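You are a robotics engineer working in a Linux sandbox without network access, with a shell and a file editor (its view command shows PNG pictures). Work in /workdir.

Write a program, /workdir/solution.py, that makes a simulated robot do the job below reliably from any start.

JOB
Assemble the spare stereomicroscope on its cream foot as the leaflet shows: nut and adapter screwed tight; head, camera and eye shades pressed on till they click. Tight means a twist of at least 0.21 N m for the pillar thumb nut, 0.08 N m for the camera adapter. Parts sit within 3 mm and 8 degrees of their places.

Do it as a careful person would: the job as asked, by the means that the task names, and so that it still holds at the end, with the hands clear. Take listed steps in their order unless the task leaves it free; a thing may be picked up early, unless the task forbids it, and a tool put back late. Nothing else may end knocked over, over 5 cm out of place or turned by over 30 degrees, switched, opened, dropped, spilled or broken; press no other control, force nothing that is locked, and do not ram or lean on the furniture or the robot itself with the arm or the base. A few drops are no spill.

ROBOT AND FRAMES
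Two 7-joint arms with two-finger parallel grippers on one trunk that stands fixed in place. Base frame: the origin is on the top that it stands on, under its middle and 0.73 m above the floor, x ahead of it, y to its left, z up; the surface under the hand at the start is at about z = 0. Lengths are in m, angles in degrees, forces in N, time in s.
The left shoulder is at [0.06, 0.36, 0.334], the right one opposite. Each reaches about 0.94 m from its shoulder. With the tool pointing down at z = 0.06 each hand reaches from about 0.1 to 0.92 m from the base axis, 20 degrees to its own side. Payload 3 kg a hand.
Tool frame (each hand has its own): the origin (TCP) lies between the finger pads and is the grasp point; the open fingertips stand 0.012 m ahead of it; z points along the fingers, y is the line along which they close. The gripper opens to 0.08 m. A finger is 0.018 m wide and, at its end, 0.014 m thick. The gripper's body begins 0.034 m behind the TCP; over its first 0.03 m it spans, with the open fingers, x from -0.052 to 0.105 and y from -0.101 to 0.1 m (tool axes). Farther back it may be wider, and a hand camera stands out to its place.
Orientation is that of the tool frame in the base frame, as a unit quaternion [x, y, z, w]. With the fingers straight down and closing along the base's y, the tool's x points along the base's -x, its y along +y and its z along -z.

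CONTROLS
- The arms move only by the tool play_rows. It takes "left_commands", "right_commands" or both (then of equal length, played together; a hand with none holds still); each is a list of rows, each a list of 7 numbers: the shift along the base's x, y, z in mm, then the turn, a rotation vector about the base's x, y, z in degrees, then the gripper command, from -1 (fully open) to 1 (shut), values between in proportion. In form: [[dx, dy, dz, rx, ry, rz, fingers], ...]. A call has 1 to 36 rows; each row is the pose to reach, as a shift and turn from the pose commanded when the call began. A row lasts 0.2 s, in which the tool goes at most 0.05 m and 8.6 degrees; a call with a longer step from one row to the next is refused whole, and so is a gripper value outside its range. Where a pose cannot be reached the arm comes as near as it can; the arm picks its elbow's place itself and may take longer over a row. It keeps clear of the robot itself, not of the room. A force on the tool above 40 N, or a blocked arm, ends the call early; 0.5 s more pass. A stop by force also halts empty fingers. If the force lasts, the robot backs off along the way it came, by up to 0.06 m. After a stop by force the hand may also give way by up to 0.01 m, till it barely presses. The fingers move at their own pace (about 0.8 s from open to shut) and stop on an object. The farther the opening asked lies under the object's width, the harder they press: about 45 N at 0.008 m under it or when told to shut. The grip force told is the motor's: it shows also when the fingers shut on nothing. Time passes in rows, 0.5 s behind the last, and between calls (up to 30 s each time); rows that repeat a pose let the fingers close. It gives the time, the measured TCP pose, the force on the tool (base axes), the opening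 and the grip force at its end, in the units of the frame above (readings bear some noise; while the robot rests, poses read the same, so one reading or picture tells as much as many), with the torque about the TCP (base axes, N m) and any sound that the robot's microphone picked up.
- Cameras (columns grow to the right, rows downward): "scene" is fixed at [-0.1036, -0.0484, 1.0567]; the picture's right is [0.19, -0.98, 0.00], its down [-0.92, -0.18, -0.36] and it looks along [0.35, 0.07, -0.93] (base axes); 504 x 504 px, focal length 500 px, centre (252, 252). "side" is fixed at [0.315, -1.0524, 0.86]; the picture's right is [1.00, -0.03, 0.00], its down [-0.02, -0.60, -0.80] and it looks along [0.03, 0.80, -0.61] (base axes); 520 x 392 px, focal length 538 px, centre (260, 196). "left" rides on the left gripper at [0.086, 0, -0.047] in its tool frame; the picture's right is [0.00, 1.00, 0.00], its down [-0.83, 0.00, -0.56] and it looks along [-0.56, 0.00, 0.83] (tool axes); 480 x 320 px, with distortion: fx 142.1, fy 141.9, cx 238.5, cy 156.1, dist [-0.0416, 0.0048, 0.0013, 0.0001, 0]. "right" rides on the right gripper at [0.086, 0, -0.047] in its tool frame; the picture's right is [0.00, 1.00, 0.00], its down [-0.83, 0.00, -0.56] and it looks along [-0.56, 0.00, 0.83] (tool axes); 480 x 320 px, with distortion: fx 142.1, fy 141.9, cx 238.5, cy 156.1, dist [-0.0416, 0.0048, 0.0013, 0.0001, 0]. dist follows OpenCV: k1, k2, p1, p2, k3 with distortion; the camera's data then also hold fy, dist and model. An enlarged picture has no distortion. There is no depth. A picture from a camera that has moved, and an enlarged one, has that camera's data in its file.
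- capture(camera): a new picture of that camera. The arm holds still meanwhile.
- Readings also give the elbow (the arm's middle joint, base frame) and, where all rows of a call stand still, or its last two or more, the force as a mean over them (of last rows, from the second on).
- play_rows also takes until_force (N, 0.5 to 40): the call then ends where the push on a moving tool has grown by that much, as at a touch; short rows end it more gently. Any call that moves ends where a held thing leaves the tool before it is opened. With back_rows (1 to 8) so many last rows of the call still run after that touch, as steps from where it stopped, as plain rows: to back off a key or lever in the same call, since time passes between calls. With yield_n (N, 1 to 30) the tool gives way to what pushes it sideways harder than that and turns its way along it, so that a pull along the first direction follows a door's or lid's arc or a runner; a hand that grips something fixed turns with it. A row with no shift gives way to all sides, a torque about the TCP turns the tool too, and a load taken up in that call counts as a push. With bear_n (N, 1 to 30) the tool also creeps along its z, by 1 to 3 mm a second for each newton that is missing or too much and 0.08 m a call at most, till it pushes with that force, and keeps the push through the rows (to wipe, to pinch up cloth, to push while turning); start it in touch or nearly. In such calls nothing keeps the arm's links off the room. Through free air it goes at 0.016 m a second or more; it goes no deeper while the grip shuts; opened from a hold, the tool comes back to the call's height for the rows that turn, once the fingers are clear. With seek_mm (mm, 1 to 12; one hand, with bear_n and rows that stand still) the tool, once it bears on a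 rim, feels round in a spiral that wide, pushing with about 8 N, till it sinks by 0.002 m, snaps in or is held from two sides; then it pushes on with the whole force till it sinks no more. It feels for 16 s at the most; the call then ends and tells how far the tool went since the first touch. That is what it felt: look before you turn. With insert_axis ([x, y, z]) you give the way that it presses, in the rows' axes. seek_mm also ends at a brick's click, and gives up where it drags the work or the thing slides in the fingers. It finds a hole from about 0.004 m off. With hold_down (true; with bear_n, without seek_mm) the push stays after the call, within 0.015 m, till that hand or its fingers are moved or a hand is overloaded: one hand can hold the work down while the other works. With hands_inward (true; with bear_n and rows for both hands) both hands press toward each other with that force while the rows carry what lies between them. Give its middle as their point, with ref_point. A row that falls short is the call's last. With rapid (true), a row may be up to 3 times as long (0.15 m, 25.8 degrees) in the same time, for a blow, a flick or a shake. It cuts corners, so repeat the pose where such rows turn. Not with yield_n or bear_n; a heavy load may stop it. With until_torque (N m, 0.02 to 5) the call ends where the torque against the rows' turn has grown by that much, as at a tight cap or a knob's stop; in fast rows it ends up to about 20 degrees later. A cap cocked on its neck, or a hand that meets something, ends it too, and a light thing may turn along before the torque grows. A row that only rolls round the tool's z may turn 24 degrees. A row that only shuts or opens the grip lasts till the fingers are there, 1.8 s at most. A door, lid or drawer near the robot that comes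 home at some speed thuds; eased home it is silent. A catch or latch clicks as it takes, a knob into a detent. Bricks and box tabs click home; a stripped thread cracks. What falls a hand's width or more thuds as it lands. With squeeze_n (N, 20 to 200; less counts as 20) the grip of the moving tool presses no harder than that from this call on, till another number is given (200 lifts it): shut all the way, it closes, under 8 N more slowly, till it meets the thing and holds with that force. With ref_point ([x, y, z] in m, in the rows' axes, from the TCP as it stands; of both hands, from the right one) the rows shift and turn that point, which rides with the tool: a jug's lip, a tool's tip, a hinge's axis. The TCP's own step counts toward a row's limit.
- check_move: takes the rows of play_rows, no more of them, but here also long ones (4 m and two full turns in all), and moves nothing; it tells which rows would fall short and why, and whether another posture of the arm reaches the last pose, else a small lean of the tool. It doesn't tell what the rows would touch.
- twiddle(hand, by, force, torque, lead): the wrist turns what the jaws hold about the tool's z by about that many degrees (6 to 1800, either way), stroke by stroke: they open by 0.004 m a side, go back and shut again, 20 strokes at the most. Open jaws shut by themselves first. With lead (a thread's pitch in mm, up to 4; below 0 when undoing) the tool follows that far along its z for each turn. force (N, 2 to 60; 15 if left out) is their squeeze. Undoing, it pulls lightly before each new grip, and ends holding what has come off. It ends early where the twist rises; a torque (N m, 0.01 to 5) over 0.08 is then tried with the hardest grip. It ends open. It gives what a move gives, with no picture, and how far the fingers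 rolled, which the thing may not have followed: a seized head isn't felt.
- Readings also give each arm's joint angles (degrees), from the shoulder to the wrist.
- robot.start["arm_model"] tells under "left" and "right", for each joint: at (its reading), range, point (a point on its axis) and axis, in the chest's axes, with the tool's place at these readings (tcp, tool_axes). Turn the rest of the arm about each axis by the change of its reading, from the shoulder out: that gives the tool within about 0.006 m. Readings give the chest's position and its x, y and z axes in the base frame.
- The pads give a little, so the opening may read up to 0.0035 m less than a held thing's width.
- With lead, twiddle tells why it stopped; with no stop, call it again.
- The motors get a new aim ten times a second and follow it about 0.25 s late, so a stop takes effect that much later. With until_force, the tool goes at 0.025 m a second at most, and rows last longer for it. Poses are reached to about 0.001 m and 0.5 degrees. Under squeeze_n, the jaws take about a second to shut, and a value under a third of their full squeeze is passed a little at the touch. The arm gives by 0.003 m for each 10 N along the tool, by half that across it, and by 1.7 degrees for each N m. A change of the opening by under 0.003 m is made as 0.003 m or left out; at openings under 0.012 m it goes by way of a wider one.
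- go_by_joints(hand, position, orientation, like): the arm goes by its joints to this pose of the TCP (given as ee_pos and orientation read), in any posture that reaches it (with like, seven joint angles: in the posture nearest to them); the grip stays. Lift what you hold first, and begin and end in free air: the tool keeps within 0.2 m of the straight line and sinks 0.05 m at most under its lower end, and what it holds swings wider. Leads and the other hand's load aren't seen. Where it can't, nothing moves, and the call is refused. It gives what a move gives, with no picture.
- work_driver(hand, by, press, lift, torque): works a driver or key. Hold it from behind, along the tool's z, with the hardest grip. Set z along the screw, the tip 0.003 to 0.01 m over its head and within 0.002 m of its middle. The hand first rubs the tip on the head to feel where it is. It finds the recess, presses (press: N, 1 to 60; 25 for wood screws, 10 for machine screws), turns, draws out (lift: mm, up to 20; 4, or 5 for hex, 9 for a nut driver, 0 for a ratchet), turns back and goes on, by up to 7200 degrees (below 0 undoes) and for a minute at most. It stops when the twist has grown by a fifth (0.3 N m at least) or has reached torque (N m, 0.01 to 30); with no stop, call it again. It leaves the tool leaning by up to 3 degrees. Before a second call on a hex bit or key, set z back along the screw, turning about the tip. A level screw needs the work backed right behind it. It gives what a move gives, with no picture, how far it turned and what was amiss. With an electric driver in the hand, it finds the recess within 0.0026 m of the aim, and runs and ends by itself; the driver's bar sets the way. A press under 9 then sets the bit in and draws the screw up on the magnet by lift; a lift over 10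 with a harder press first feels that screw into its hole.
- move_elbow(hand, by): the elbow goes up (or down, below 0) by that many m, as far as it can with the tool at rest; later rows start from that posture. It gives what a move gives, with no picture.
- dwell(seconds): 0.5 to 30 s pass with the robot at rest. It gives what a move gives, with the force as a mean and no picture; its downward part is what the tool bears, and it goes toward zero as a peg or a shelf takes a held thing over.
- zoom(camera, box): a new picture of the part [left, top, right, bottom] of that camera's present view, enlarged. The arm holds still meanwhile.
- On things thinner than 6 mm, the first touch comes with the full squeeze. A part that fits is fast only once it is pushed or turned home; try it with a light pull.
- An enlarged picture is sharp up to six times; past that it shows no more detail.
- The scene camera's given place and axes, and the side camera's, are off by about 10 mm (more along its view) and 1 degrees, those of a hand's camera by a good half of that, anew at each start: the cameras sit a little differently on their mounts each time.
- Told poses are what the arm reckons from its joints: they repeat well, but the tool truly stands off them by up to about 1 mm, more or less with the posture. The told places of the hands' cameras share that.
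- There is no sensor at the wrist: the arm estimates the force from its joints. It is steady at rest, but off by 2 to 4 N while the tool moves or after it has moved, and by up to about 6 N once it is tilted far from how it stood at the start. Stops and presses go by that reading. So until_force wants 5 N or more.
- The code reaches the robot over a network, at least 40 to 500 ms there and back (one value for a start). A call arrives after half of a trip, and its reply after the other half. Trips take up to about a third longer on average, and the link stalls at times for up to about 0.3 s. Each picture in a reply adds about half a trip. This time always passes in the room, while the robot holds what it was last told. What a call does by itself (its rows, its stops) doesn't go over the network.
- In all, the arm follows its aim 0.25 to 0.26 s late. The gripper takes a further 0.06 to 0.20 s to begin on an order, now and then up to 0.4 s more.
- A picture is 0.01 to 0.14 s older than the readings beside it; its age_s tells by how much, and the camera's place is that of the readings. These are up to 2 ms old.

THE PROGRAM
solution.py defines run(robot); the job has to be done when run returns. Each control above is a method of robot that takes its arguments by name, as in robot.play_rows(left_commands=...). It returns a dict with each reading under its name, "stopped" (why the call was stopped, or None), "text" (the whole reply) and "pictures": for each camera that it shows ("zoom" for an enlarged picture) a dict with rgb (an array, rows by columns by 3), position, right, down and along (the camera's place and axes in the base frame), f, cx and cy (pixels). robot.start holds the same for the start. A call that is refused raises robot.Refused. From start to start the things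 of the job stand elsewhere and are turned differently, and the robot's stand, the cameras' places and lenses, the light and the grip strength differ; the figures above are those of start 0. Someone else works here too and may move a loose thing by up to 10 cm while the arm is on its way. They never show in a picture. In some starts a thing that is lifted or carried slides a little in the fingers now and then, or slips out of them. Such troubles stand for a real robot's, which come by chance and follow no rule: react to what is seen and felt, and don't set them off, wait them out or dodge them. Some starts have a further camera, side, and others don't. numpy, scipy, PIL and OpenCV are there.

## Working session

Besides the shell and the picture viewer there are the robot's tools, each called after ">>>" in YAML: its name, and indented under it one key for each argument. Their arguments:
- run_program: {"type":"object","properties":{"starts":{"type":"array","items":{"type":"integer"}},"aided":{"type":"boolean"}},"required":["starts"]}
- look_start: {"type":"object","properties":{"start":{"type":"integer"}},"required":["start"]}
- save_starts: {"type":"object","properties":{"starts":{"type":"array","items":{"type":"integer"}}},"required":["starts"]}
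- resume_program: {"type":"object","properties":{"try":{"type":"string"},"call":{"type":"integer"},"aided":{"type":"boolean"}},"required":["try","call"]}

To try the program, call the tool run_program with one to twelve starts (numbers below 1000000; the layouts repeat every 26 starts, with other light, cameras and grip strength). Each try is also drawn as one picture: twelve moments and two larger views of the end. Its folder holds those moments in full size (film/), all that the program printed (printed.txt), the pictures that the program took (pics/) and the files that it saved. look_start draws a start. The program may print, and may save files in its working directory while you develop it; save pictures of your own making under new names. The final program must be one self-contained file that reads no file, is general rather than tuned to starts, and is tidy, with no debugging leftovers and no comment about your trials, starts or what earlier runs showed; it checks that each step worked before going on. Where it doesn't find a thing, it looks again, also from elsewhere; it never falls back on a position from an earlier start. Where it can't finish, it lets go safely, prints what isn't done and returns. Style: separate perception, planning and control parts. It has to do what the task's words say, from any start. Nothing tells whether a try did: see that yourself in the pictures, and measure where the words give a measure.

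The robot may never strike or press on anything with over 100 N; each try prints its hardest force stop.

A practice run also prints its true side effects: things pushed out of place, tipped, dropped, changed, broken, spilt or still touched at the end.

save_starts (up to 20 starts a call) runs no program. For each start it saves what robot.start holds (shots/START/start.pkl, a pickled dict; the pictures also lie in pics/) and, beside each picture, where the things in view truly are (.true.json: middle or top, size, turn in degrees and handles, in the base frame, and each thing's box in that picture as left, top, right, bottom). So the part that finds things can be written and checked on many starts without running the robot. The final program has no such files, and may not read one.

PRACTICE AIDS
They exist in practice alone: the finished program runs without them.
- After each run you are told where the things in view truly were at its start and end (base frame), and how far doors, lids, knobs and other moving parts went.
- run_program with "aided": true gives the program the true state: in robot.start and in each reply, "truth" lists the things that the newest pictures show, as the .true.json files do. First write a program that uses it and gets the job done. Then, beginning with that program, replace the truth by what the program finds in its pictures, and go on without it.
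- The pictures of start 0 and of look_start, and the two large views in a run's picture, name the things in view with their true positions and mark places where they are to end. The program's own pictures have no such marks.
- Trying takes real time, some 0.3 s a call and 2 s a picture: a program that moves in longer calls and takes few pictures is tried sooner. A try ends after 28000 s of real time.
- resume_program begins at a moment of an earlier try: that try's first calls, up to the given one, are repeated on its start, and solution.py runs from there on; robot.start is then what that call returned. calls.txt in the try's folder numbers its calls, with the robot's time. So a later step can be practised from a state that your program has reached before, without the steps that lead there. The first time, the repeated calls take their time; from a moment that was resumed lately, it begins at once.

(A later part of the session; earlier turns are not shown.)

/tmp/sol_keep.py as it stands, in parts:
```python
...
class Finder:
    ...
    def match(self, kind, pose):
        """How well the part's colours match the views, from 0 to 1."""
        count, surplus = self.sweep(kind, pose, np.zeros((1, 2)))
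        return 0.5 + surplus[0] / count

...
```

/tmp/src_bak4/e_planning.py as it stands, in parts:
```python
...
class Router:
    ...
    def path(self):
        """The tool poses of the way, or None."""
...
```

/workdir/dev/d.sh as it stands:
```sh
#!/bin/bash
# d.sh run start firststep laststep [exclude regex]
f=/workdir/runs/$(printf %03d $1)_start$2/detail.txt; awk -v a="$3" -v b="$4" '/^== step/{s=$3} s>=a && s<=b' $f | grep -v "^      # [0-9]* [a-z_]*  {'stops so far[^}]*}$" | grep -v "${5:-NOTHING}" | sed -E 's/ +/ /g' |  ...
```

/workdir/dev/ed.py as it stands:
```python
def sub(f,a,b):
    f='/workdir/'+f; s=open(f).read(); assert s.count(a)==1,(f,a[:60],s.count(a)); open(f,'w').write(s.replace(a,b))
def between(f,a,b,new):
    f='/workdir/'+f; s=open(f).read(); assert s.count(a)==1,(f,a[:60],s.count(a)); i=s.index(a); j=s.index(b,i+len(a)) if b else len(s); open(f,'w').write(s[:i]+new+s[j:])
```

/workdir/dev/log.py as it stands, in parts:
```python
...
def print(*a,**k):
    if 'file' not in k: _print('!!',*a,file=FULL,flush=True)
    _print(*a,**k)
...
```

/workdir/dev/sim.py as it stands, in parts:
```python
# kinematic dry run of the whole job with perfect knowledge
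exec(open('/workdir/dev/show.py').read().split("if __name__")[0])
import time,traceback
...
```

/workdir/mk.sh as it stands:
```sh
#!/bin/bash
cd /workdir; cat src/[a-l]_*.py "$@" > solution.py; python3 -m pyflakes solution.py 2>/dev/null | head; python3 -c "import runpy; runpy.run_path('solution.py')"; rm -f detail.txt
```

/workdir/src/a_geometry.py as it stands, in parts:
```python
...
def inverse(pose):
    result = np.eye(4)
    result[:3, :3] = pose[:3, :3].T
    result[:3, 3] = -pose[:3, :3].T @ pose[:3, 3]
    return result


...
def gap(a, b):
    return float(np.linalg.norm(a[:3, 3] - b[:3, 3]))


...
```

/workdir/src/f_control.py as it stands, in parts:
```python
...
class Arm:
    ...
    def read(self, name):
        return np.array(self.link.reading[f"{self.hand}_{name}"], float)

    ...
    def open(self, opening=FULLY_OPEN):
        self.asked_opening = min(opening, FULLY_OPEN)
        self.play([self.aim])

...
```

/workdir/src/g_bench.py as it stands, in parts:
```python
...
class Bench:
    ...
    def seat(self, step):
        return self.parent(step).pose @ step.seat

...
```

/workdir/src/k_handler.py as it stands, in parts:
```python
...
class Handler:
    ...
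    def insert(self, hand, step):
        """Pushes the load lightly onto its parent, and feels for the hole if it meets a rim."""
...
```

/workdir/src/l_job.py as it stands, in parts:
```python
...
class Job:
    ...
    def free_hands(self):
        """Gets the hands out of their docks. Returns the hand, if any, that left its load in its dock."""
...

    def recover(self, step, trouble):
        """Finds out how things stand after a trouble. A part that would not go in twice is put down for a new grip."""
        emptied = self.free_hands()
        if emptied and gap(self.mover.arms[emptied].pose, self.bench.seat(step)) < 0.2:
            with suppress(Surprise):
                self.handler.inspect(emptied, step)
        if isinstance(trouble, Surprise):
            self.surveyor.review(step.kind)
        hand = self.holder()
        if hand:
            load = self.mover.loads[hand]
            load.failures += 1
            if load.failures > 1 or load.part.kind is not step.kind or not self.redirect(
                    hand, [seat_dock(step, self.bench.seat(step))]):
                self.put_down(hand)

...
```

```bash
cd /workdir; W=170 dev/d.sh 48 29 8 8 | grep -av "^ *v[0-9]* find_fitted" | head -50;  W=170 dev/d.sh 48 29 14 15 | grep -av "^ *v[0-9]* find_fitted" | head -80
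```

```text
== step 8 light ring call 380 t 873.1 foot [337.7 71.9 -95.3] head 0.0
 pick left [184. -1. 17.] up 1.00 grip [ 0. 0. 37. 0. 0. 0.] cost 0.4 0.4 0.1 [ 71. -5. 0. 160. 0. 25. -109.] [ 50. -19. -2. 157. -1. 42. -1.]
 ROUTE left True [ 64. -5. 7. 160. 1. 25. -110.] [ 71. -5. 0. 160. 0. 25. -109.]
 v82 find_loose light ring [-0.8 0.8 -0.1 -0. -0. -0. ] 0.65 
 v82 bears_out light ring [-0.1 -0. -0.3 -0. -0. -0. ] 0.62 col 0.85
 v83 find_loose light ring [-0. -0. 0.4 -0. -0.1 0. ] 0.57 
 v83 bears_out light ring [-0. 0. 0. -0. -0.2 0. ] 0.55 col 0.85
 feel 390 8 free [ 0. 0.6 -0.4 0. -0. -0.1] [ 0.4 -1.2 1.8]
 closed 391 58.0 35.9
 # 392 play_rows stopped in row 7 (left hand): the held thing left the tool; the commanded pose is now the measured one {}
!! light ring: the left arm was held up: stopped in row 7 (left hand): the held thing left the tool; the commanded pose is now the measured one
 v84 find_on_seat light ring [ 0. 0. -0.1 0. -0. 0. ] 0.6 
 v84 bears_out light ring [ 0. 0. -0. -0. -0. -0.] 0.6 col 0.26
 ON SEAT light ring [ 0.4 -0.4 -0.1 0. -0. 0. ]
follow False [337.7 71.9 0. 0. 0. -95.3]
loose 9 [('camera adapter', 455, -141)] missing [] top [-0.05 -0.61 0.73 0.64] easel [array([506.2, 16.6, 0.5])]
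 pick right [311. 74. 120.] up 1.00 grip [ 0. 0. 37. 0. 15. 0.] cost 0.9 0.1 0.1 [ 68. 5. -5. 128. -13. 57. -43.] [ 68. 5. -5. 128. -13. 57. -43.]
 ROUTE right True [ 62. 6. 2. 128. -14. 57. -42.] [ 68. 5. -5. 128. -13. 57. -43.]
 v89 find_on_seat light ring [-0. 0.1 0.7 -0.3 0. 0. ] 0.16 
 v89 bears_out light ring [ 0. 0. 0. 0. 0. -0.] 0.16 col 0.62
!! light ring: the light ring is not to be seen on its seat
follow False [337.7 71.9 0. 0. 0. -95.3]
 EXAM light ring [94, 95, 96] up [ 0. -0. 1.] [182. 34. 17.]
loose 10 [('camera adapter', 455, -141)] missing [] top [-0.05 -0.61 0.73 0.64] easel [array([506.2, 16.6, 0.5])]
 pick right [182. 34. 17.] up 1.00 grip [ 0. 0. 37. 0. -15. 0.] cost 2.4 1.4 0.2 [ 92. -1. -24. 160. -39. 10. 61.] [ 42. -2. 20. 141. -21. 33. 69.]
 ROUTE right True [ 74. -1. -5. 160. -37. 10. 59.] [ 92. -1. -24. 160. -39. 10. 61.]
 v97 find_loose light ring [-0.7 -0.2 -0.3 -0. 0. -0. ] 0.62 
 v97 bears_out light ring [ 0.1 0.1 -0.4 -0. 0. -0. ] 0.61 col 0.82
 v98 find_loose light ring [-0.1 -0.1 0.4 -0.1 0.1 -0. ] 0.52 
 v98 bears_out light ring [ 0. 0. 0. -0. 0.1 -0. ] 0.49 col 0.78
 feel 522 8 free [-0.4 0.4 -0.2 -0.1 -0.1 0. ] [ 1.3 -0.3 0.2]
 closed 523 57.6 35.7
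 v99 find_load light ring [-0.4 0.5 -0.7 -0.1 -0.3 0. ] 0.46 
 v99 find_load light ring [-0.3 0.5 -0.8 -0.3 -0.4 0.1] 0.46 
 v99 find_load light ring [-0.3 0.5 -0.9 -0.3 -0.4 0.1] 0.46 
 v99 find_load light ring [-0.3 0.5 -0.9 -0.3 -0.4 0.1] 0.46 
 LOAD 99 light ring [-0.4 0.5 -0.7 -0.1 -0.3 0. ] truth-est [-0.8 0.3 0.4]
 v100 find_assembly assembly [-0.2 1.1 0. -0. -0. -0. ] 0.61 
 v100 find_assembly assembly [-0.2 1.3 -0. 0. -0. -0.2] 0.62 
 v101 find_load light ring [-0. -0. -0.1 -0.1 -0.1 0. ] 0.47 
 v101 find_load light ring [-0.4 0.4 -0.8 -0.2 -0.5 0.1] 0.47 
 v101 find_load light ring [-0.4 0.4 -0.8 -0.2 -0.5 0.1] 0.47 
 v101 find_load light ring [-0.4 0.4 -0.8 -0.2 -0.5 0.1] 0.47 
 LOAD 101 light ring [-0.4 0.5 -0.8 -0.2 -0.4 0.1] truth-est [ 0. -0.4 0.7]
 feel 536 7 HALT [-0.3 0.4 0.4 0.1 -0. 0. ] [ 0.4 -1.2 0.8]
 feel 537 7 HALT [-0.5 0.5 0.4 0.1 0.1 -0.1] [ 0.5 -1.6 1. ]
 v103 find_on_seat light ring [-0.2 0.4 -0.5 -0.5 -0.1 0. ] 0.68 
 v103 bears_out light ring [ 0.1 0. -0.1 0. -0. -0. ] 0.67 col 0.90
 ON SEAT light ring [-0.2 -0.1 -0.5 -0.5 -0.1 0. ]
== step 14 eyepiece call 806 t 1828.7 foot [339.1 72.8 -95.4] head 0.1
 pick left [ 359. -409. 14.] up -0.01 grip [ 4.7 0. 26.3 0. 70. 0. ] cost 6.0 0.8 0.8 [ 67. 57. 2. 69. 6. 35. -19.] [ 70. 9. 3. 118. -20. 116. 15.]
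 v155 find_loose eyepiece [ 0.7 0.4 0.1 0. 0. -0.9] 0.69 
 v155 bears_out eyepiece [-0. 0.1 0.1 0.1 0. -0. ] 0.68 col 0.79
 v156 find_loose eyepiece [-0.1 0.1 0.1 0. 0. 0.1] 0.59 
 v156 bears_out eyepiece [-0. -0. -0. 0. 0. 0.] 0.53 col 0.80
 feel 813 8 free [ 0.2 0.3 0.3 -0.3 -0.3 0.2] [-0.4 -2. 1.4]
 closed 814 27.7 35.6
 v157 find_load eyepiece [ 0.2 0.1 0.5 -0. -0.2 -0. ] 0.59 
 v157 find_load eyepiece [ 0.1 0.2 0.5 -0.1 -0.1 -0.2] 0.59 
 v157 find_load eyepiece [ 0.1 0.2 0.5 -0.1 -0.1 -0.2] 0.59 
 v157 find_load eyepiece [ 0.1 0.2 0.5 -0.1 -0.1 -0.2] 0.59 
 LOAD 157 eyepiece [ 0.2 0.1 0.5 -0. -0.2 -0. ] truth-est [-0.8 -1.2 -0.3]
 v158 find_assembly assembly [ 0. 0.3 0. 0. -0. -0. ] 0.5 
 v158 find_assembly assembly [ 0.3 1.1 0. 0. 0. -0.4] 0.52 
 v159 find_load eyepiece [ 0. 0. -0.1 -0. -0.1 -0. ] 0.64 
 v159 find_load eyepiece [ 0.2 0.2 0.4 -0. -0.3 -0.1] 0.64 
 v159 find_load eyepiece [ 0.2 0.2 0.4 -0. -0.3 -0.1] 0.64 
 v159 find_load eyepiece [ 0.2 0.2 0.4 -0. -0.3 -0.1] 0.64 
 LOAD 159 eyepiece [ 0.2 0.2 0.4 -0. -0.3 -0.1] truth-est [-1.1 -0.5 -0.7]
 feel 825 7 HALT [0.1 0.3 4.5 0.1 0. 0.1] [ 2.9 -0.1 3.6]
 feel 826 7 HALT [0.1 0.4 4.5 0.2 0.1 0.2] [2.9 0.2 4.4]
 # 827 play_rows {'the left tool went since the first touch': [0.0059, -0.0012, -0.0028]}
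 seek 827 [ 1.7 3.6 -1.1 -0.1 0.4 0.6] [-1.5 -1.3 7.5]
 feel 828 7 HALT [ 1.8 3.7 -1. -0.2 0.6 0.7] [-1. -1.7 2.7]
 feel 829 7 HALT [ 1.8 3.8 -1. -0.1 -0.2 0.4] [ 0.5 -2.1 4. ]
 v161 find_on_seat eyepiece [ 0.1 0.1 -0.2 0.2 0.1 0. ] 0.6 
 v161 bears_out eyepiece [ 0. -0. -0. -0. -0. -0.] 0.6 col 0.91
 ON SEAT eyepiece [-0.4 -0.4 -0.2 0.2 0.1 0. ]
== step 15 eyepiece call 832 t 1917.0 foot [339.4 72.7 -95.4] head 5.1
 pick right [ 296. -352. 14.] up -0.01 grip [10. 0. 18.6 0. 90. 0. ] cost 10.8 3.2 2.4 [ 43. 1. -14. 161. 140. -23. -141.] [ 66. 50. 1. 57. 6. 148. 33.]
 ROUTE right True [ 56. 1. -27. 161. 141. -23. -143.] [ 43. 1. -14. 161. 140. -23. -141.]
 v162 find_loose eyepiece [-0.1 -0.2 -0. -0. 0. -0.1] 0.69 
 v162 bears_out eyepiece [ 0. 0. -0. -0. 0. -0.] 0.69 col 0.84
 v163 find_loose eyepiece [-0. 0. 0.2 -0. 0.1 0.1] 0.69 
 v163 bears_out eyepiece [ 0.1 0.1 -0.1 -0. 0.1 0.2] 0.71 col 0.85
 feel 845 8 free [ 0.2 1.4 -0.5 0.1 -0.1 -0.1] [0.3 0.2 3. ]
 closed 846 27.4 36.4
 v164 find_load eyepiece [ 0.3 0.6 0.3 -0. -0.2 0. ] 0.14 
 v164 find_load eyepiece [ 1.2 0.5 -0. -0. 0.4 0.1] 0.18 
 v164 find_load eyepiece [ 4.9 0.4 -1.6 -0. 2.3 0.1] 0.22 
 v164 find_load eyepiece [ 4.8 0.4 -1.6 -0. 2.3 0.1] 0.22 
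 LOAD 164 eyepiece [ 0.3 0.6 0.3 -0. -0.2 0. ] truth-est [-0.4 0.4 0.8]
 v165 find_assembly assembly [-0. -0. -0. 0. -0. -0.] 0.32 
 v165 find_assembly assembly [ 1.7 1.2 0. -0. -0. 2.9] 0.51 
 v166 find_load eyepiece [ 0.4 0.8 0.6 -0. 0.2 -0. ] 0.26 
 v166 find_load eyepiece [ 1.5 0.5 0.1 -0. 0.9 0. ] 0.17 
 v166 find_load eyepiece [ 5.2 0. -1. 0. 6.9 0. ] 0.19 
 v166 find_load eyepiece [ 7.8 0.4 -2.9 -0.1 -24.5 0.2] 0.19 
 LOAD 166 eyepiece [ 0.7 1.4 0.9 -0.1 0. 0. ] truth-est [-0.2 -0.1 0.3]
 feel 858 7 HALT [ 0.5 0.3 1.1 -0.1 0.1 0. ] [-0.2 2.3 -1.5]
 feel 859 7 HALT [ 0.4 0.3 1. -0. -0.1 0.1] [-0.2 2.9 -1. ]
 v168 find_on_seat eyepiece [ 0.3 0.1 -1.2 0.1 0.3 -0. ] 0.44 
 v168 bears_out eyepiece [ 0.1 -0.1 -0.1 -0. -0. -0. ] 0.43 col 0.96
 ON SEAT eyepiece [-1.2 0.1 4.8 0.1 0.3 -0. ]
!! eyepiece: the eyepiece sits 5 mm high and 0 degrees off
 pick left [278. 104. 239.] up 0.86 grip [ 0. 0. 37. 0. 15. 0.] cost 2.4 0.7 1.0 [ 67. -43. 1. 160. -23. 68. 35.] [ 67. -42. 1. 160. -23. 67. 35.]
 v169 find_on_seat eyepiece [-0. -0. 0.2 0.1 0.1 -0. ] 0.81 
 v169 bears_out eyepiece [-0. 0. 0. 0. -0. 0.] 0.81 col 0.71
 ON SEAT eyepiece [-0. -0.4 0.2 0.1 0.1 -0. ]
 v170 find_on_seat eyepiece [-0.8 -0.5 0.7 -0.2 0.3 -0. ] 0.74 
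 v170 bears_out eyepiece [-0.1 0. 0. 0. 0. 0.1] 0.73 col 0.78
 ON SEAT eyepiece [-0.2 -0.8 0.7 -0.2 0.3 -0. ]
 feel 877 8 free [ 0.5 0.3 -0.2 -0. -0. -0.3] [ 1.9 -2.4 1.3]
 closed 878 27.9 35.9
 v171 find_load eyepiece [-0.1 0.2 0.4 -0.1 -0.3 -0. ] 0.59 
 v171 find_load eyepiece [-0.2 0.1 0.5 -0.2 -0.3 -0.1] 0.58 
 v171 find_load eyepiece [-0.2 0.1 0.5 -0.2 -0.3 -0.1] 0.58 
 v171 find_load eyepiece [-0.2 0.1 0.5 -0.2 -0.3 -0.1] 0.58 
 LOAD 171 eyepiece [-0.1 0.2 0.4 -0.1 -0.3 -0. ] truth-est [-0.4 -0.6 -1.1]
 v172 find_assembly assembly [-0.8 -0.3 -0. 0. -0. -0. ] 0.37 
 v172 find_assembly assembly [-1.1 -1.3 0. -0. 0. -2.9] 0.61 
 v173 find_load eyepiece [-0. 0. 0.1 -0.1 0.1 -0. ] 0.6 
 v173 find_load eyepiece [-0.2 0.2 0.5 -0.2 -0.1 -0.1] 0.6 
 v173 find_load eyepiece [-0.2 0.2 0.5 -0.2 -0.1 -0.1] 0.6 
 v173 find_load eyepiece [-0.2 0.2 0.5 -0.2 -0.1 -0.1] 0.6 
 LOAD 173 eyepiece [-0.2 0.2 0.5 -0.2 -0.2 -0.1] truth-est [-0.3 -0.1 -0.6]
 feel 888 7 HALT [ 0. -0.2 -0. -0.2 -0.4 -0.1] [-0.1 -1.3 0.7]
 feel 889 7 HALT [ 0.1 0.1 -0.1 -0.2 -0.2 -0.2] [-0.3 -1.5 1. ]
 v175 find_on_seat eyepiece [-0. 0.1 0.1 0.1 0. 0. ] 0.79 
```

```bash
cd /workdir; sed -n 1,175p src/j_observer.py
```

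```text
# ======================================================================================
# Perception: keeping the model of the bench up to date
# ======================================================================================

class Observer:
    """Measures single parts from close by."""

    def __init__(self, mover):
        self.mover, self.bench = mover, mover.bench
        self.cameras = {hand: HandCamera(arm) for hand, arm in mover.arms.items()}

    def look(self, hand, point, radius):
        """A view of the surroundings of a point, with the hands and what they hold as cover."""
        view, load = self.cameras[hand].look(point, radius), self.mover.loads[hand]
        if self.mover.steadying:
            arm = self.mover.arms[self.mover.steadying]
            view = view.behind(placed(hand_solids(arm.opening), arm.pose))
        return view.behind(placed(load.part.kind.solids, self.cameras[hand].tool_in(view) @ load.in_tool) if load else ())

    def find_load(self, hand):
        """Looks at a held part. It is where it was last seen, unless the view shows better that it has slid between
        the pads. A long slide has to show more plainly than a short one."""
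        camera, load = self.cameras[hand], self.mover.loads[hand]
        kind = load.part.kind
        view = camera.look(transform(camera.arm.pose @ load.in_tool, kind.centre), kind.radius + 0.012)
        tool = camera.tool_in(view)

        def merit(fit):
            length, angle = np.linalg.norm(twist_between(tool, fit.pose @ inverse(load.as_gripped)).reshape(2, 3), axis=1)
            return fit.support + 0.6 * view.colour_match(Part(kind, fit.pose)) - 12 * length - 0.17 * angle

        steady = relocate([view], Part(kind, tool @ load.in_tool), (0.5, 0.7, 0.5, 0.3, 0.7, 0.3), tool)
        slid = max((relocate([view], Part(kind, tool @ load.as_gripped), (3, 0.7, 3, 0.5, 6, 0.5), tool, reach,
                             range(-swing, swing + 1, 6), ((0, 0, 1), (1, 0, 0)))
                    for reach, swing in ((0, 0), (0.005, 6), (0.012, 24))), key=merit)
        load.in_tool = inverse(tool) @ (slid if merit(slid) > merit(steady) + 0.03 else steady).pose

    def among_others(self, views, parts):
        """The views with every other part nearby as cover."""
        cover = [solid for other in self.bench.parts() for solid in other.solids
                 if other not in parts and np.linalg.norm(other.centre - parts[0].centre) < 0.16 + other.kind.radius]
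        return [view.behind(cover) for view in views]

    def bears_out(self, view, part):
        return convincing(relocate([view], part, (0.7, 0.7, 0.7, 0.3, 0.3, 0.7)).support, view.colour_match(part))

    def find_loose(self, views, part, reach):
        """Finds a part on the table near where it was; raises Trouble if the newest view does not show it."""
        views = self.among_others(views, [part])
        swings = range(-12, 13, 4) if part.kind.period or abs(part.pose[2, 2]) < 0.9 else (0,)
        part.pose = relocate(views, part, (4, 4, 0.4, 0.2, 0.2, 4), None, reach, swings).pose
        if not self.bears_out(views[-1], part):
            self.bench.forget(part)
            raise Surprise(f"the {part.kind.name} is not where it was")

    def examine(self, part, reach):
        """Goes round a part that has turned up in a new place, to tell how it rests. Forgets it if it is not there."""
        views, distance = [], 0.12 + 1.3 * part.kind.radius
        hands = [hand for hand in HANDS[::1 if part.centre[1] > 0 else -1] if not self.mover.loads[hand]]
        for hand in hands:
            for bearing in (-120, 0, 120) if len(views) < 2 else ():
                if self.mover.visit(hand, [self.cameras[hand].aimed(part.centre, distance + more, bearing + aside, *tilts)
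                                           for more, tilts in ((0, (45, 12)), (0.06, (30, 0))) for aside in (0, -25, 25)]):
                    views.append(self.look(hand, part.centre, part.kind.radius + 0.025))
        if views:
            part.pose = identify(self.among_others(views, [part]), part.kind, part.centre[:2], reach)
            if part.pose is None:
                self.bench.forget(part)

    def find_assembly(self, view):
        """The foot, with what sits firmly on it, is where it was, unless the view shows better that it was pushed."""
        self.bench.reseat()
        foot, firm = self.bench.foot, self.bench.fitted[:LEAFLET.index(HEAD_STEP) + 1]
        views, whole = self.among_others([view], firm), joined(firm, foot.pose)
        steady = relocate(views, whole, (1, 1, 0.3, 0.1, 0.1, 0.2), whole.pose)
        if steady.count < 60:
            return
        pushed = relocate(views, whole, (3, 3, 0.3, 0.1, 0.1, 2), whole.pose, 0.008, (-3, 0, 3))
        fit = pushed if pushed.support > steady.support + 0.08 else steady
        if fit.support < 0.2:
            raise Surprise("the microscope is not where it was")
        foot.pose = levelled(fit.pose)
        self.bench.reseat()

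    def find_fitted(self, views, part, roughly):
        """Finds a fitted part within its play, and moves the parts fitted after it along. The head is taken to have
        turned far only if the views show that better."""
        play = 0.5 + 1.5 * self.bench.level(part.kind)
        tilt = 1.0 if part.kind is EYEPIECE else 0.25
        doubt = (min(play, 2), min(play, 2), 0.5, tilt, tilt, 2 if part.kind.period else 0.01)
        views, reach = self.among_others(views, [part]), play * MM if roughly and play > 2 else 0
        fit = relocate(views, part, doubt, part.pose, reach)
        if part.kind is HEAD and roughly:
            turned = relocate(views, part, doubt, part.pose, reach, range(-24, 25, 4))
            fit = turned if turned.evidence > fit.evidence + 5 else fit
        self.bench.move_from(part, fit.pose @ inverse(part.pose))
        if part.kind is HEAD:
            self.bench.head_turn = wrap(heading(part.pose) - heading(self.bench.foot.pose))

    def find_seat(self, views, step, roughly):
        """Finds the part that takes this step's part, by way of the head if that carries it."""
        if self.bench.level(step.parent) > self.bench.level(HEAD):
            self.find_fitted(views, self.bench.find(HEAD), roughly)
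            roughly = False
        self.find_fitted(views, self.bench.parent(step), roughly)

    def head_offset(self):
        """Goes to look at the microscope with each hand. Returns the head's pose relative to its place over the foot."""
        foot, head, offsets = self.bench.foot, self.bench.find(HEAD), []
        for (hand, camera), side in zip(self.cameras.items(), (-90, 90)):
            if self.mover.visit(hand, [camera.aimed(head.centre, 0.22, side + aside, 22, 0) for aside in (0, -30, 30, -60, 60)]):
                view = self.look(hand, head.centre - 0.06 * UP, 0.13)
                self.find_assembly(view)
                foot.pose = levelled(relocate(self.among_others([view], [foot]), foot, (2, 2, 0.2, 0.03, 0.03, 1), foot.pose).pose)
                self.bench.reseat()
                self.find_fitted([view], head, True)
                offsets.append(twist_between(self.bench.seat(HEAD_STEP), head.pose))
        if not offsets:
            raise Trouble("no hand can get a view of the head")
        return levelled(nudged(np.eye(4), np.mean(offsets, axis=0)))

    def find_on_seat(self, view, step):
        """Finds this step's part on its seat or on the way in; raises Trouble if the view does not show it there."""
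        part = self.bench.perched = self.bench.perched or Part(step.kind, self.bench.seat(step))
        if step.kind is not HEAD:
            self.find_seat([view], step, True)
        seat = self.bench.seat(step)
        view, = self.among_others([view], [part])
        swings = range(-40, 41, 5) if step.kind in (CLIP, HEAD) else (0,)
        poses = [seat @ mm(z=height) @ turn(z=swing) for height in range(0, int(step.entry) + 4, 2) for swing in swings]
        part.pose = search(view, step.kind.solids, poses, 1.5 * MM, seat[:3, :2].T).pose
        part.pose = relocate([view], part, (0.8, 0.8, 3, 1.5, 1.5, 3 if step.kind.period else 0.01), part.pose).pose
        if not self.bears_out(view, part):
            self.bench.perched = None
            raise Surprise(f"the {step.kind.name} is not to be seen on its seat")


# From where the table is scanned: the hand, its camera's place, the tool's lean and two corners of what it covers.
STATIONS = (("left", (0.36, 0.36, 0.55), -13, (0.0, 0.0), (0.85, 0.85)),
            ("left", (0.26, 0.14, 0.55), -16, (-0.08, -0.25), (0.7, 0.6)),
            ("right", (0.36, -0.36, 0.55), -13, (0.0, -0.62), (0.85, 0.1)),
            ("right", (0.26, -0.12, 0.55), -16, (-0.08, -0.55), (0.7, 0.3)))
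OTHER_PLACES = ((0, 0, 0), (0.12, -0.05, 0), (-0.03, -0.1, 0.03))

# From where the foot is seen for calibration: bearing, slant, the tool's lean and distance.
FOOT_VIEWS = ((0, 25, 0, 0.28), (-70, 45, 5, 0.27), (-140, 25, 0, 0.28),
              (180, 40, 15, 0.25), (140, 25, 0, 0.22), (70, 45, 5, 0.27))


def walls(low, high):
    """The walls behind and left of the top. What lies right of the part that was seen is taken to be in use, and
    no arm is to reach round the back of the camera's pole."""
    back, left = np.subtract(high, 8 * MM)
    return [box((back, -2, 0), (2, 2, 2)), box((-1, left, 0), (2, 2, 2)),
            box((-1, -0.01, 0), (-0.15, 0.01, 2)), box((-0.15, -0.01, 0), (-0.05, 0.01, 0.5)),
            box((-1, -2, 0), (2, low[1], 0.3 if low[1] < -0.59 else 2))]


def unseen(height):
    return box((0.12, -1, 0), (1, 1, height))


class Surveyor:
    """Finds out what is on the bench, at first and whenever a part has gone astray."""

    def __init__(self, mover, observer):
        self.mover, self.bench, self.observer, self.cameras = mover, mover.bench, observer, observer.cameras
        self.top = None

    def scan(self, stations=STATIONS, offset=(0, 0, 0)):
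        """Pairs of a hand and its sheet, one for each station that an empty hand can reach."""
        sheets = []
        for hand, eye, lean, low, high in stations:
            camera = self.cameras[hand]
```

```bash
cd /workdir; python3 - <<'E'
import glob,re,collections
d=collections.defaultdict(list)
for f in sorted(glob.glob('runs/04[0-8]_start*/detail.txt')):
    L=open(f,errors='ignore').read().splitlines()
    for i,l in enumerate(L):
        m=re.match(r'\s+v(\d+) bears_out (.*?) \[.*\] ([\d.]+) col ([\d.]+)',l)
        if m and i>0 and 'find_on_seat' in L[i-1]:
            d[m[2]].append((float(m[4]),float(m[3]),f[5:17],m[1], 'ok' if 'ON SEAT' in L[i+1] else 'NO'))
for k,v in d.items():
    v.sort(); print(k,len(v),[(a,b,c.replace('_start','/').strip('/d'),e,o) for a,b,c,e,o in v[:4]])
E
```

```text
stage disc 24 [(0.82, 0.88, '045/28', '24', 'ok'), (0.86, 0.88, '041/1', '24', 'ok'), (0.87, 0.82, '047/27', '24', 'ok'), (0.89, 0.87, '047/29', '32', 'ok')]
stage clip 52 [(0.97, 0.56, '045/28', '29', 'ok'), (0.98, 0.08, '048/32', '44', 'NO'), (0.98, 0.47, '041/5', '34', 'ok'), (0.98, 0.49, '042/11', '29', 'ok')]
stop collar 30 [(0.73, 0.8, '042/11', '47', 'ok'), (0.75, 0.69, '042/11', '43', 'ok'), (0.79, 0.7, '042/11', '44', 'ok'), (0.9, 0.69, '048/30', '56', 'ok')]
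focus arm 24 [(0.63, 0.63, '042/12', '56', 'ok'), (0.78, 0.5, '040/4', '114', 'ok'), (0.83, 0.6, '047/32', '47', 'ok'), (0.83, 0.63, '041/6', '44', 'ok')]
pillar thumb nut 94 [(0.72, 0.14, '047/32', '53', 'NO'), (0.86, 0.6, '047/27', '52', 'ok'), (0.87, 0.71, '045/36', '52', 'ok'), (0.88, 0.67, '042/11', '60', 'ok')]
focus wheel 46 [(0.6, 0.75, '041/5', '57', 'ok'), (0.62, 0.71, '047/31', '57', 'ok'), (0.65, 0.71, '042/11', '65', 'ok'), (0.66, 0.83, '045/36', '62', 'ok')]
light ring 26 [(0.26, 0.6, '048/29', '84', 'ok'), (0.28, 0.18, '047/34', '74', 'NO'), (0.62, 0.16, '048/29', '89', 'NO'), (0.88, 0.6, '041/5', '70', 'ok')]
zoom objective 23 [(0.71, 0.79, '047/56', '72', 'ok'), (0.73, 0.78, '048/30', '101', 'ok'), (0.75, 0.82, '045/28', '77', 'ok'), (0.76, 0.76, '045/30', '81', 'ok')]
zoom ring 23 [(0.91, 0.58, '042/11', '85', 'ok'), (0.92, 0.55, '041/1', '86', 'ok'), (0.92, 0.6, '047/34', '96', 'ok'), (0.92, 0.64, '047/27', '77', 'ok')]
camera adapter 91 [(0.35, 0.99, '042/11', '94', 'ok'), (0.36, 0.94, '045/26', '86', 'ok'), (0.47, 0.96, '047/29', '109', 'ok'), (0.48, 0.78, '045/35', '94', 'ok')]
eyepiece 45 [(0.71, 0.81, '048/29', '169', 'ok'), (0.72, 0.79, '048/29', '175', 'ok'), (0.73, 0.59, '047/56', '108', 'ok'), (0.74, 0.62, '041/5', '109', 'ok')]
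binocular head 1 [(0.0, 0.0, '047/34', '99', 'NO')]
```

```bash
cd /workdir; grep -n -A5 "^def convincing" src/*.py; python3 - <<'E'
import glob,re,collections
d=collections.defaultdict(list)
for f in sorted(glob.glob('runs/04[0-8]_start*/detail.txt')):
    L=open(f,errors='ignore').read().splitlines()
    for i,l in enumerate(L):
        m=re.match(r'\s+v(\d+) bears_out (.*?) \[.*\] ([\d.]+) col ([\d.]+)',l)
        if m and float(m[4])<0.5:
            print(f[5:17].replace('_start','/').strip('/d'),m[1],m[2],m[3],m[4],L[i-1].split()[1], 'NO' if L[i+1].startswith('!!') or 'follow' in L[i+1] else 'ok')
E
```

```text
src/c_vision.py:277:def convincing(support, colour_match):
src/c_vision.py-278-    return (support - 0.2) * (colour_match + 0.15) > 0.04
src/c_vision.py-279-
src/c_vision.py-280-
src/c_vision.py-281-def identify(views, kind, spot, reach):
src/c_vision.py-282-    """The pose of a part that rests or leans on the table, on any of its sides, within reach of a spot; or None.
040/4 26 stage disc 0.93 0.26 find_loose ok
040/4 71 focus arm 0.63 0.43 find_loose ok
040/4 96 focus arm 0.47 0.25 find_loose NO
040/4 111 focus arm 0.61 0.44 find_loose ok
041/1 36 stop collar 0.02 0.00 find_loose NO
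041/1 50 focus arm 0.56 0.41 find_loose ok
041/5 31 stage clip 0.57 0.31 find_loose ok
041/5 40 focus arm 0.53 0.39 find_loose ok
041/5 41 focus arm 0.56 0.33 find_loose ok
041/6 41 focus arm 0.54 0.35 find_loose ok
042/11 94 camera adapter 0.99 0.35 find_on_seat ok
042/7 56 focus arm 0.64 0.38 find_loose ok
042/8 20 stage disc 0.93 0.34 find_loose ok
042/8 21 stage disc 0.94 0.15 find_loose ok
045/26 86 camera adapter 0.94 0.36 find_on_seat ok
045/28 21 stage disc 0.84 0.49 find_loose ok
045/28 26 stage clip 0.77 0.36 find_loose ok
045/33 29 stage clip 0.03 0.03 find_loose NO
045/35 94 camera adapter 0.78 0.48 find_on_seat ok
045/36 40 focus arm 0.67 0.41 find_loose ok
045/36 41 focus arm 0.63 0.39 find_loose ok
047/27 41 focus arm 0.59 0.47 find_loose ok
047/29 21 stage disc 0.06 0.00 find_loose NO
047/29 109 camera adapter 0.96 0.47 find_on_seat ok
047/31 31 stage clip 0.6 0.33 find_loose ok
047/31 41 focus arm 0.53 0.49 find_loose ok
047/32 44 focus arm 0.54 0.26 find_loose ok
047/32 58 pillar thumb nut 0.09 0.29 find_loose NO
047/34 74 light ring 0.18 0.28 find_on_seat NO
047/34 99 binocular head 0.0 0.00 find_on_seat NO
048/29 84 light ring 0.6 0.26 find_on_seat ok
048/32 21 stage disc 0.02 0.03 find_loose NO
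048/32 67 focus arm 0.54 0.37 find_loose ok
```

```bash
cd /workdir; sed -n 175,303p src/j_observer.py
```

```text
            camera = self.cameras[hand]
            if not self.mover.loads[hand] and self.mover.visit(hand, [camera.aimed(np.add(eye, offset), 0, 0, 0, lean)]):
                links = [solid for arm in self.mover.arms.values() for solid in arm_solids(arm.kinematics, arm.posture)]
                sheets.append((hand, camera.scan(low, high, [link for link in links if link.at[2, 3] < eye[2] - 0.1])))
        return sheets

    def overviews(self, sheets):
        return [self.cameras[hand].overview(sheet) for hand, sheet in sheets]

    def find_easel(self, views, spot, reach, turns):
        finder = Finder(views, [Part(STAND, np.eye(4))] + self.bench.fitted, self.top)
        merit, pose = finder.locate(EASEL, np.eye(4), spot, reach, turns)
        if merit > 0:
            self.bench.fixtures[1:] = [Part(EASEL, pose)]

    def find_foot(self, views):
        """The foot in the view that shows it best, or None. Before calibration the views do not agree."""
        found = [candidate for view in views for finder in [Finder([view], self.bench.fixtures, self.top)]
                 for spot, radius in finder.blobs() for candidate in finder.candidates([FOOT], spot, radius, False)
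                 if finder.in_sight(candidate[1])]
        return max(found, key=lambda candidate: candidate[0], default=(0, None))[1]

    def follow_microscope(self, views, least):
        """Looks for the foot, with all that is on it, within a shove of where it was. Tells whether it has moved by
        more than `least`."""
        self.bench.reseat()
        foot = self.bench.foot
        whole, turns = joined(self.bench.fitted, foot.pose), heading(foot.pose) + np.arange(-42, 43, 7)
        merit, pose = Finder(views, self.bench.fixtures, self.top).locate(whole.kind, np.eye(4), foot.pose[:2, 3], 0.12, turns)
        change = levelled(pose) @ inverse(foot.pose)
        moved = merit > 0.15 and max(gap(change @ corner, corner) for corner in (foot.pose @ mm(y=y) for y in (-80, 80))) > least
        if moved:
            self.bench.move_from(foot, change)
        return moved

    def sight_foot(self, hand, bearing, slant, lean, distance, roughly):
        """The view and the fit of the foot from one side; None if the hand cannot get there."""
        camera, foot = self.cameras[hand], self.bench.foot
        if not self.mover.visit(hand, [camera.aimed(foot.centre - 0.03 * UP, distance + more, bearing + aside, slant, lean)
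                                       for more in (0, 0.05) for aside in (0, -20, 20)]):
            return None
        view = camera.look(foot.centre - 0.02 * UP, 0.12)
        depths, swings = (range(-18, 19, 9), range(-4, 5, 2)) if roughly else ((-6, 0, 6), (0,))
        poses = [along(foot.pose @ turn(z=swing), view.pose[:3, 2], depth * MM) for depth in depths for swing in swings]
        fit = refine([view], FOOT.solids, search(view, FOOT.solids, poses, 0.025).pose, (8, 8, 15, 2, 2, 2))
        return view, refine([view], FOOT.solids, fit.pose, (8, 8, 15, 2, 2, 2))

    def calibrate(self, hand):
        """Calibrates a camera on the foot. Tells whether the foot stayed in one place meanwhile."""
        camera, sightings = self.cameras[hand], []
        for side in FOOT_VIEWS:
            view, fit = self.sight_foot(hand, *side, not sightings) or (None, None)
            if fit and fit.support > 0.3:
                sightings.append(camera.sighting(view, fit))
                if camera.calibrate(sightings, self.bench.foot) > 5 * MM:
                    camera.calibrate(sightings[-1:], self.bench.foot)
                    return False
            elif fit and self.follow_microscope(self.overviews(self.scan([STATIONS[1 + 2 * HANDS.index(hand)]])), 0.02):
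                return False
        if len(sightings) < 3:
            raise Trouble(f"the {hand} camera did not see the foot from enough sides")
        return True

    def first_look(self):
        """Scans the table till the foot is found. Where no wall has been seen yet, the arms go no farther out than
        they stood. Returns the sheets and the foot."""
        low, high = self.mover.room_taken()
        sheets, views = [], []
        for offset in OTHER_PLACES:
            for station in STATIONS:
                self.bench.room = [unseen(0.3)] + walls(low, np.maximum(high, (0.7, 0)))
                for hand, sheet in self.scan([station], offset):
                    sheets.append((hand, sheet))
                    views.append(self.cameras[hand].overview(sheet))
                    self.top = bench_top(views)
                    low, high = np.minimum(low, self.top[0]), np.maximum(high, self.top[1])
            if views:
                self.find_easel(views, (self.top[1, 0] - 0.21, 0.05), 0.3, np.arange(-24, 25, 6))
                foot = self.find_foot(views)
                if foot:
                    return sheets, foot
        raise Trouble("the microscope's foot is not to be seen")

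    def explore(self):
        """Finds the walls, the leaflet and the foot, calibrates the cameras on the foot, and finds the parts."""
        self.bench.fitted = []
        sheets, foot = self.first_look()
        self.bench.fitted, first_place = [foot], foot.pose
        self.bench.room = [unseen(0.14)] + walls(*self.top)
        for hand in reversed(HANDS):
            if not any(self.calibrate(hand) for _ in range(4)):
                raise Trouble("the microscope's foot does not stay in one place")
        views = self.overviews(self.scan() if gap(foot.pose, first_place) > 0.025 else sheets)
        self.top = bench_top(views)
        for easel in self.bench.fixtures[1:]:
            self.find_easel(views, easel.pose[:2, 3], 0.05, heading(easel.pose) + np.arange(-8, 9, 4))
        self.bench.room = walls(*self.top)
        self.bench.loose = Finder(views, self.bench.parts(), self.top).gather(self.missing())

    def missing(self):
        """The kinds of the parts whose places are not known."""
        known = Counter(part.kind for part in self.bench.parts() + [load.part for load in self.mover.loads.values() if load])
        return list((Counter(step.kind for step in LEAFLET) - known).elements())

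    def update(self, views):
        """Forgets the parts that the views show to be gone, and looks for all that are missing."""
        finder = Finder(views, self.bench.fixtures + self.bench.fitted, self.top)
        self.bench.loose = [part for part in self.bench.loose if not finder.in_sight(part) or finder.confirms(part)]
        finder.note(self.bench.loose)
        found = finder.gather(self.missing(), any_rest=True)
        self.bench.loose += found
        for part in found:
            self.observer.examine(part, 0.012)
        for kind in self.missing():
            for spot in finder.leftovers(kind)[:3]:
                if kind in self.missing():
                    self.bench.loose.append(Part(kind, shift(*spot) @ kind.usual_rest))
                    self.observer.examine(self.bench.loose[-1], 0.025)

    def review(self, kind):
        """Scans the table again, and then from other places, till there is a part of this kind to go on with."""
        for offset in OTHER_PLACES:
            views = self.overviews(self.scan(offset=offset))
            if views:
                self.follow_microscope(views, 6 * MM)
                self.update(views)
            if kind not in self.missing() or any(part.kind is kind for part in self.bench.loose):
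                return
        raise Trouble(f"the {kind.name} is not to be seen anywhere")
```

```bash
cd /workdir; cat > dev/t_x.py <<'E'
import sys; sys.path.insert(0,'/workdir/dev')
from ed import *
sub('src/l_job.py','''        emptied = self.free_hands()
        if emptied and gap(self.mover.arms[emptied].pose, self.bench.seat(step)) < 0.2:
''','''        emptied = self.free_hands()
        if emptied and self.over_seat(emptied, step):
''')
sub('src/l_job.py','''    def recover(self, step, trouble):''','''    def over_seat(self, hand, step):
        aside = (inverse(self.bench.seat(step)) @ self.mover.arms[hand].pose)[:2, 3]
        return np.linalg.norm(aside) < step.kind.radius + 0.02

    def recover(self, step, trouble):''')
E
python3 dev/t_x.py; ./mk.sh; awk 'length>124{print FILENAME":"FNR": "length}' src/*.py; awk 'length>124{print $0}' src/*.py; tail -3 src/b_solids.py | cat -A | cut -c1-60; head -4 src/b_xkit.py | cat -A | cut -c1-60; for f in src/*.py; do echo $f $(head -2 $f | grep -c '^$') $(tail -2 $f | grep -c '^$'); done
```

```text
src/b_xkit.py:145: 125
src/c_vision.py:301: 129
src/e_planning.py:19: 126
src/e_planning.py:242: 128
src/g_bench.py:108: 125
src/g_bench.py:283: 130
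src/j_observer.py:112: 129
src/j_observer.py:115: 131
src/j_observer.py:203: 127
src/j_observer.py:205: 129
src/j_observer.py:276: 125
src/l_job.py:62: 127
src/l_job.py:242: 128
    Solid("blue", (0, 4.2), (4.2, 0), (17.9, 0), (18.7, 0.8), (18.7, 18.5), (17.2, 20), (0, 20)), rod("metal", 9, 20, 20.2)],
        tilts = [pivot @ turn(step * np.cos(angle), step * np.sin(angle)) @ inverse(pivot) for angle in np.arange(6) * np.pi / 3]
    return Block(solid.at @ shift(z=(solid.top + solid.bottom) / 2), solid.core, solid.radius, (solid.top - solid.bottom) / 2)
        return (self.hand_gap(tools) > hand - leeway / 4) & (self.planner.arm_clearance(postures) > arm - leeway * (arm > 0.02))
        return (tools[:, 2, 2] < 0.3) & ((tools[:, 2, :3] @ balls[:, :3].T + tools[:, 2, 3:] - balls[:, 3]).min(axis=1) > MM)
SHOVING_GRIPS = [Grip(mm(z=4 + abs(pitch) / 6) @ turn(y=pitch) @ mm(z=12) @ FINGERS_DOWN, 0.0, 0.0) for pitch in (0, 20, -20, 40)]
            if self.mover.visit(hand, [camera.aimed(head.centre, 0.22, side + aside, 22, 0) for aside in (0, -30, 30, -60, 60)]):
                foot.pose = levelled(relocate(self.among_others([view], [foot]), foot, (2, 2, 0.2, 0.03, 0.03, 1), foot.pose).pose)
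        merit, pose = Finder(views, self.bench.fixtures, self.top).locate(whole.kind, np.eye(4), foot.pose[:2, 3], 0.12, turns)
        moved = merit > 0.15 and max(gap(change @ corner, corner) for corner in (foot.pose @ mm(y=y) for y in (-80, 80))) > least
        known = Counter(part.kind for part in self.bench.parts() + [load.part for load in self.mover.loads.values() if load])
        if not self.redirect(hand, (dock for rest in kind.rests for docks in spot_docks(spots, kind, rest) for dock in docks)):
            centres = transform(inverse(head.pose), [part.centre for part in self.bench.fitted[self.bench.fitted.index(head):]])
def placed(solids, pose):$
    return [solid.moved(pose) for solid in solids]$
$
$
$
# Each paint against the bench's wood, in logarithms: red to
# and the least and the greatest brightness.$
src/a_geometry.py 1 1
src/b_solids.py 0 1
src/b_xkit.py 2 0
src/c_vision.py 0 0
src/c_wsurvey.py 1 0
src/d_kinematics.py 0 1
src/e_planning.py 0 0
src/f_control.py 0 0
src/g_bench.py 1 0
src/h_eyes.py 1 0
src/i_mover.py 1 0
src/j_observer.py 1 0
src/k_handler.py 1 0
src/l_job.py 1 0
```

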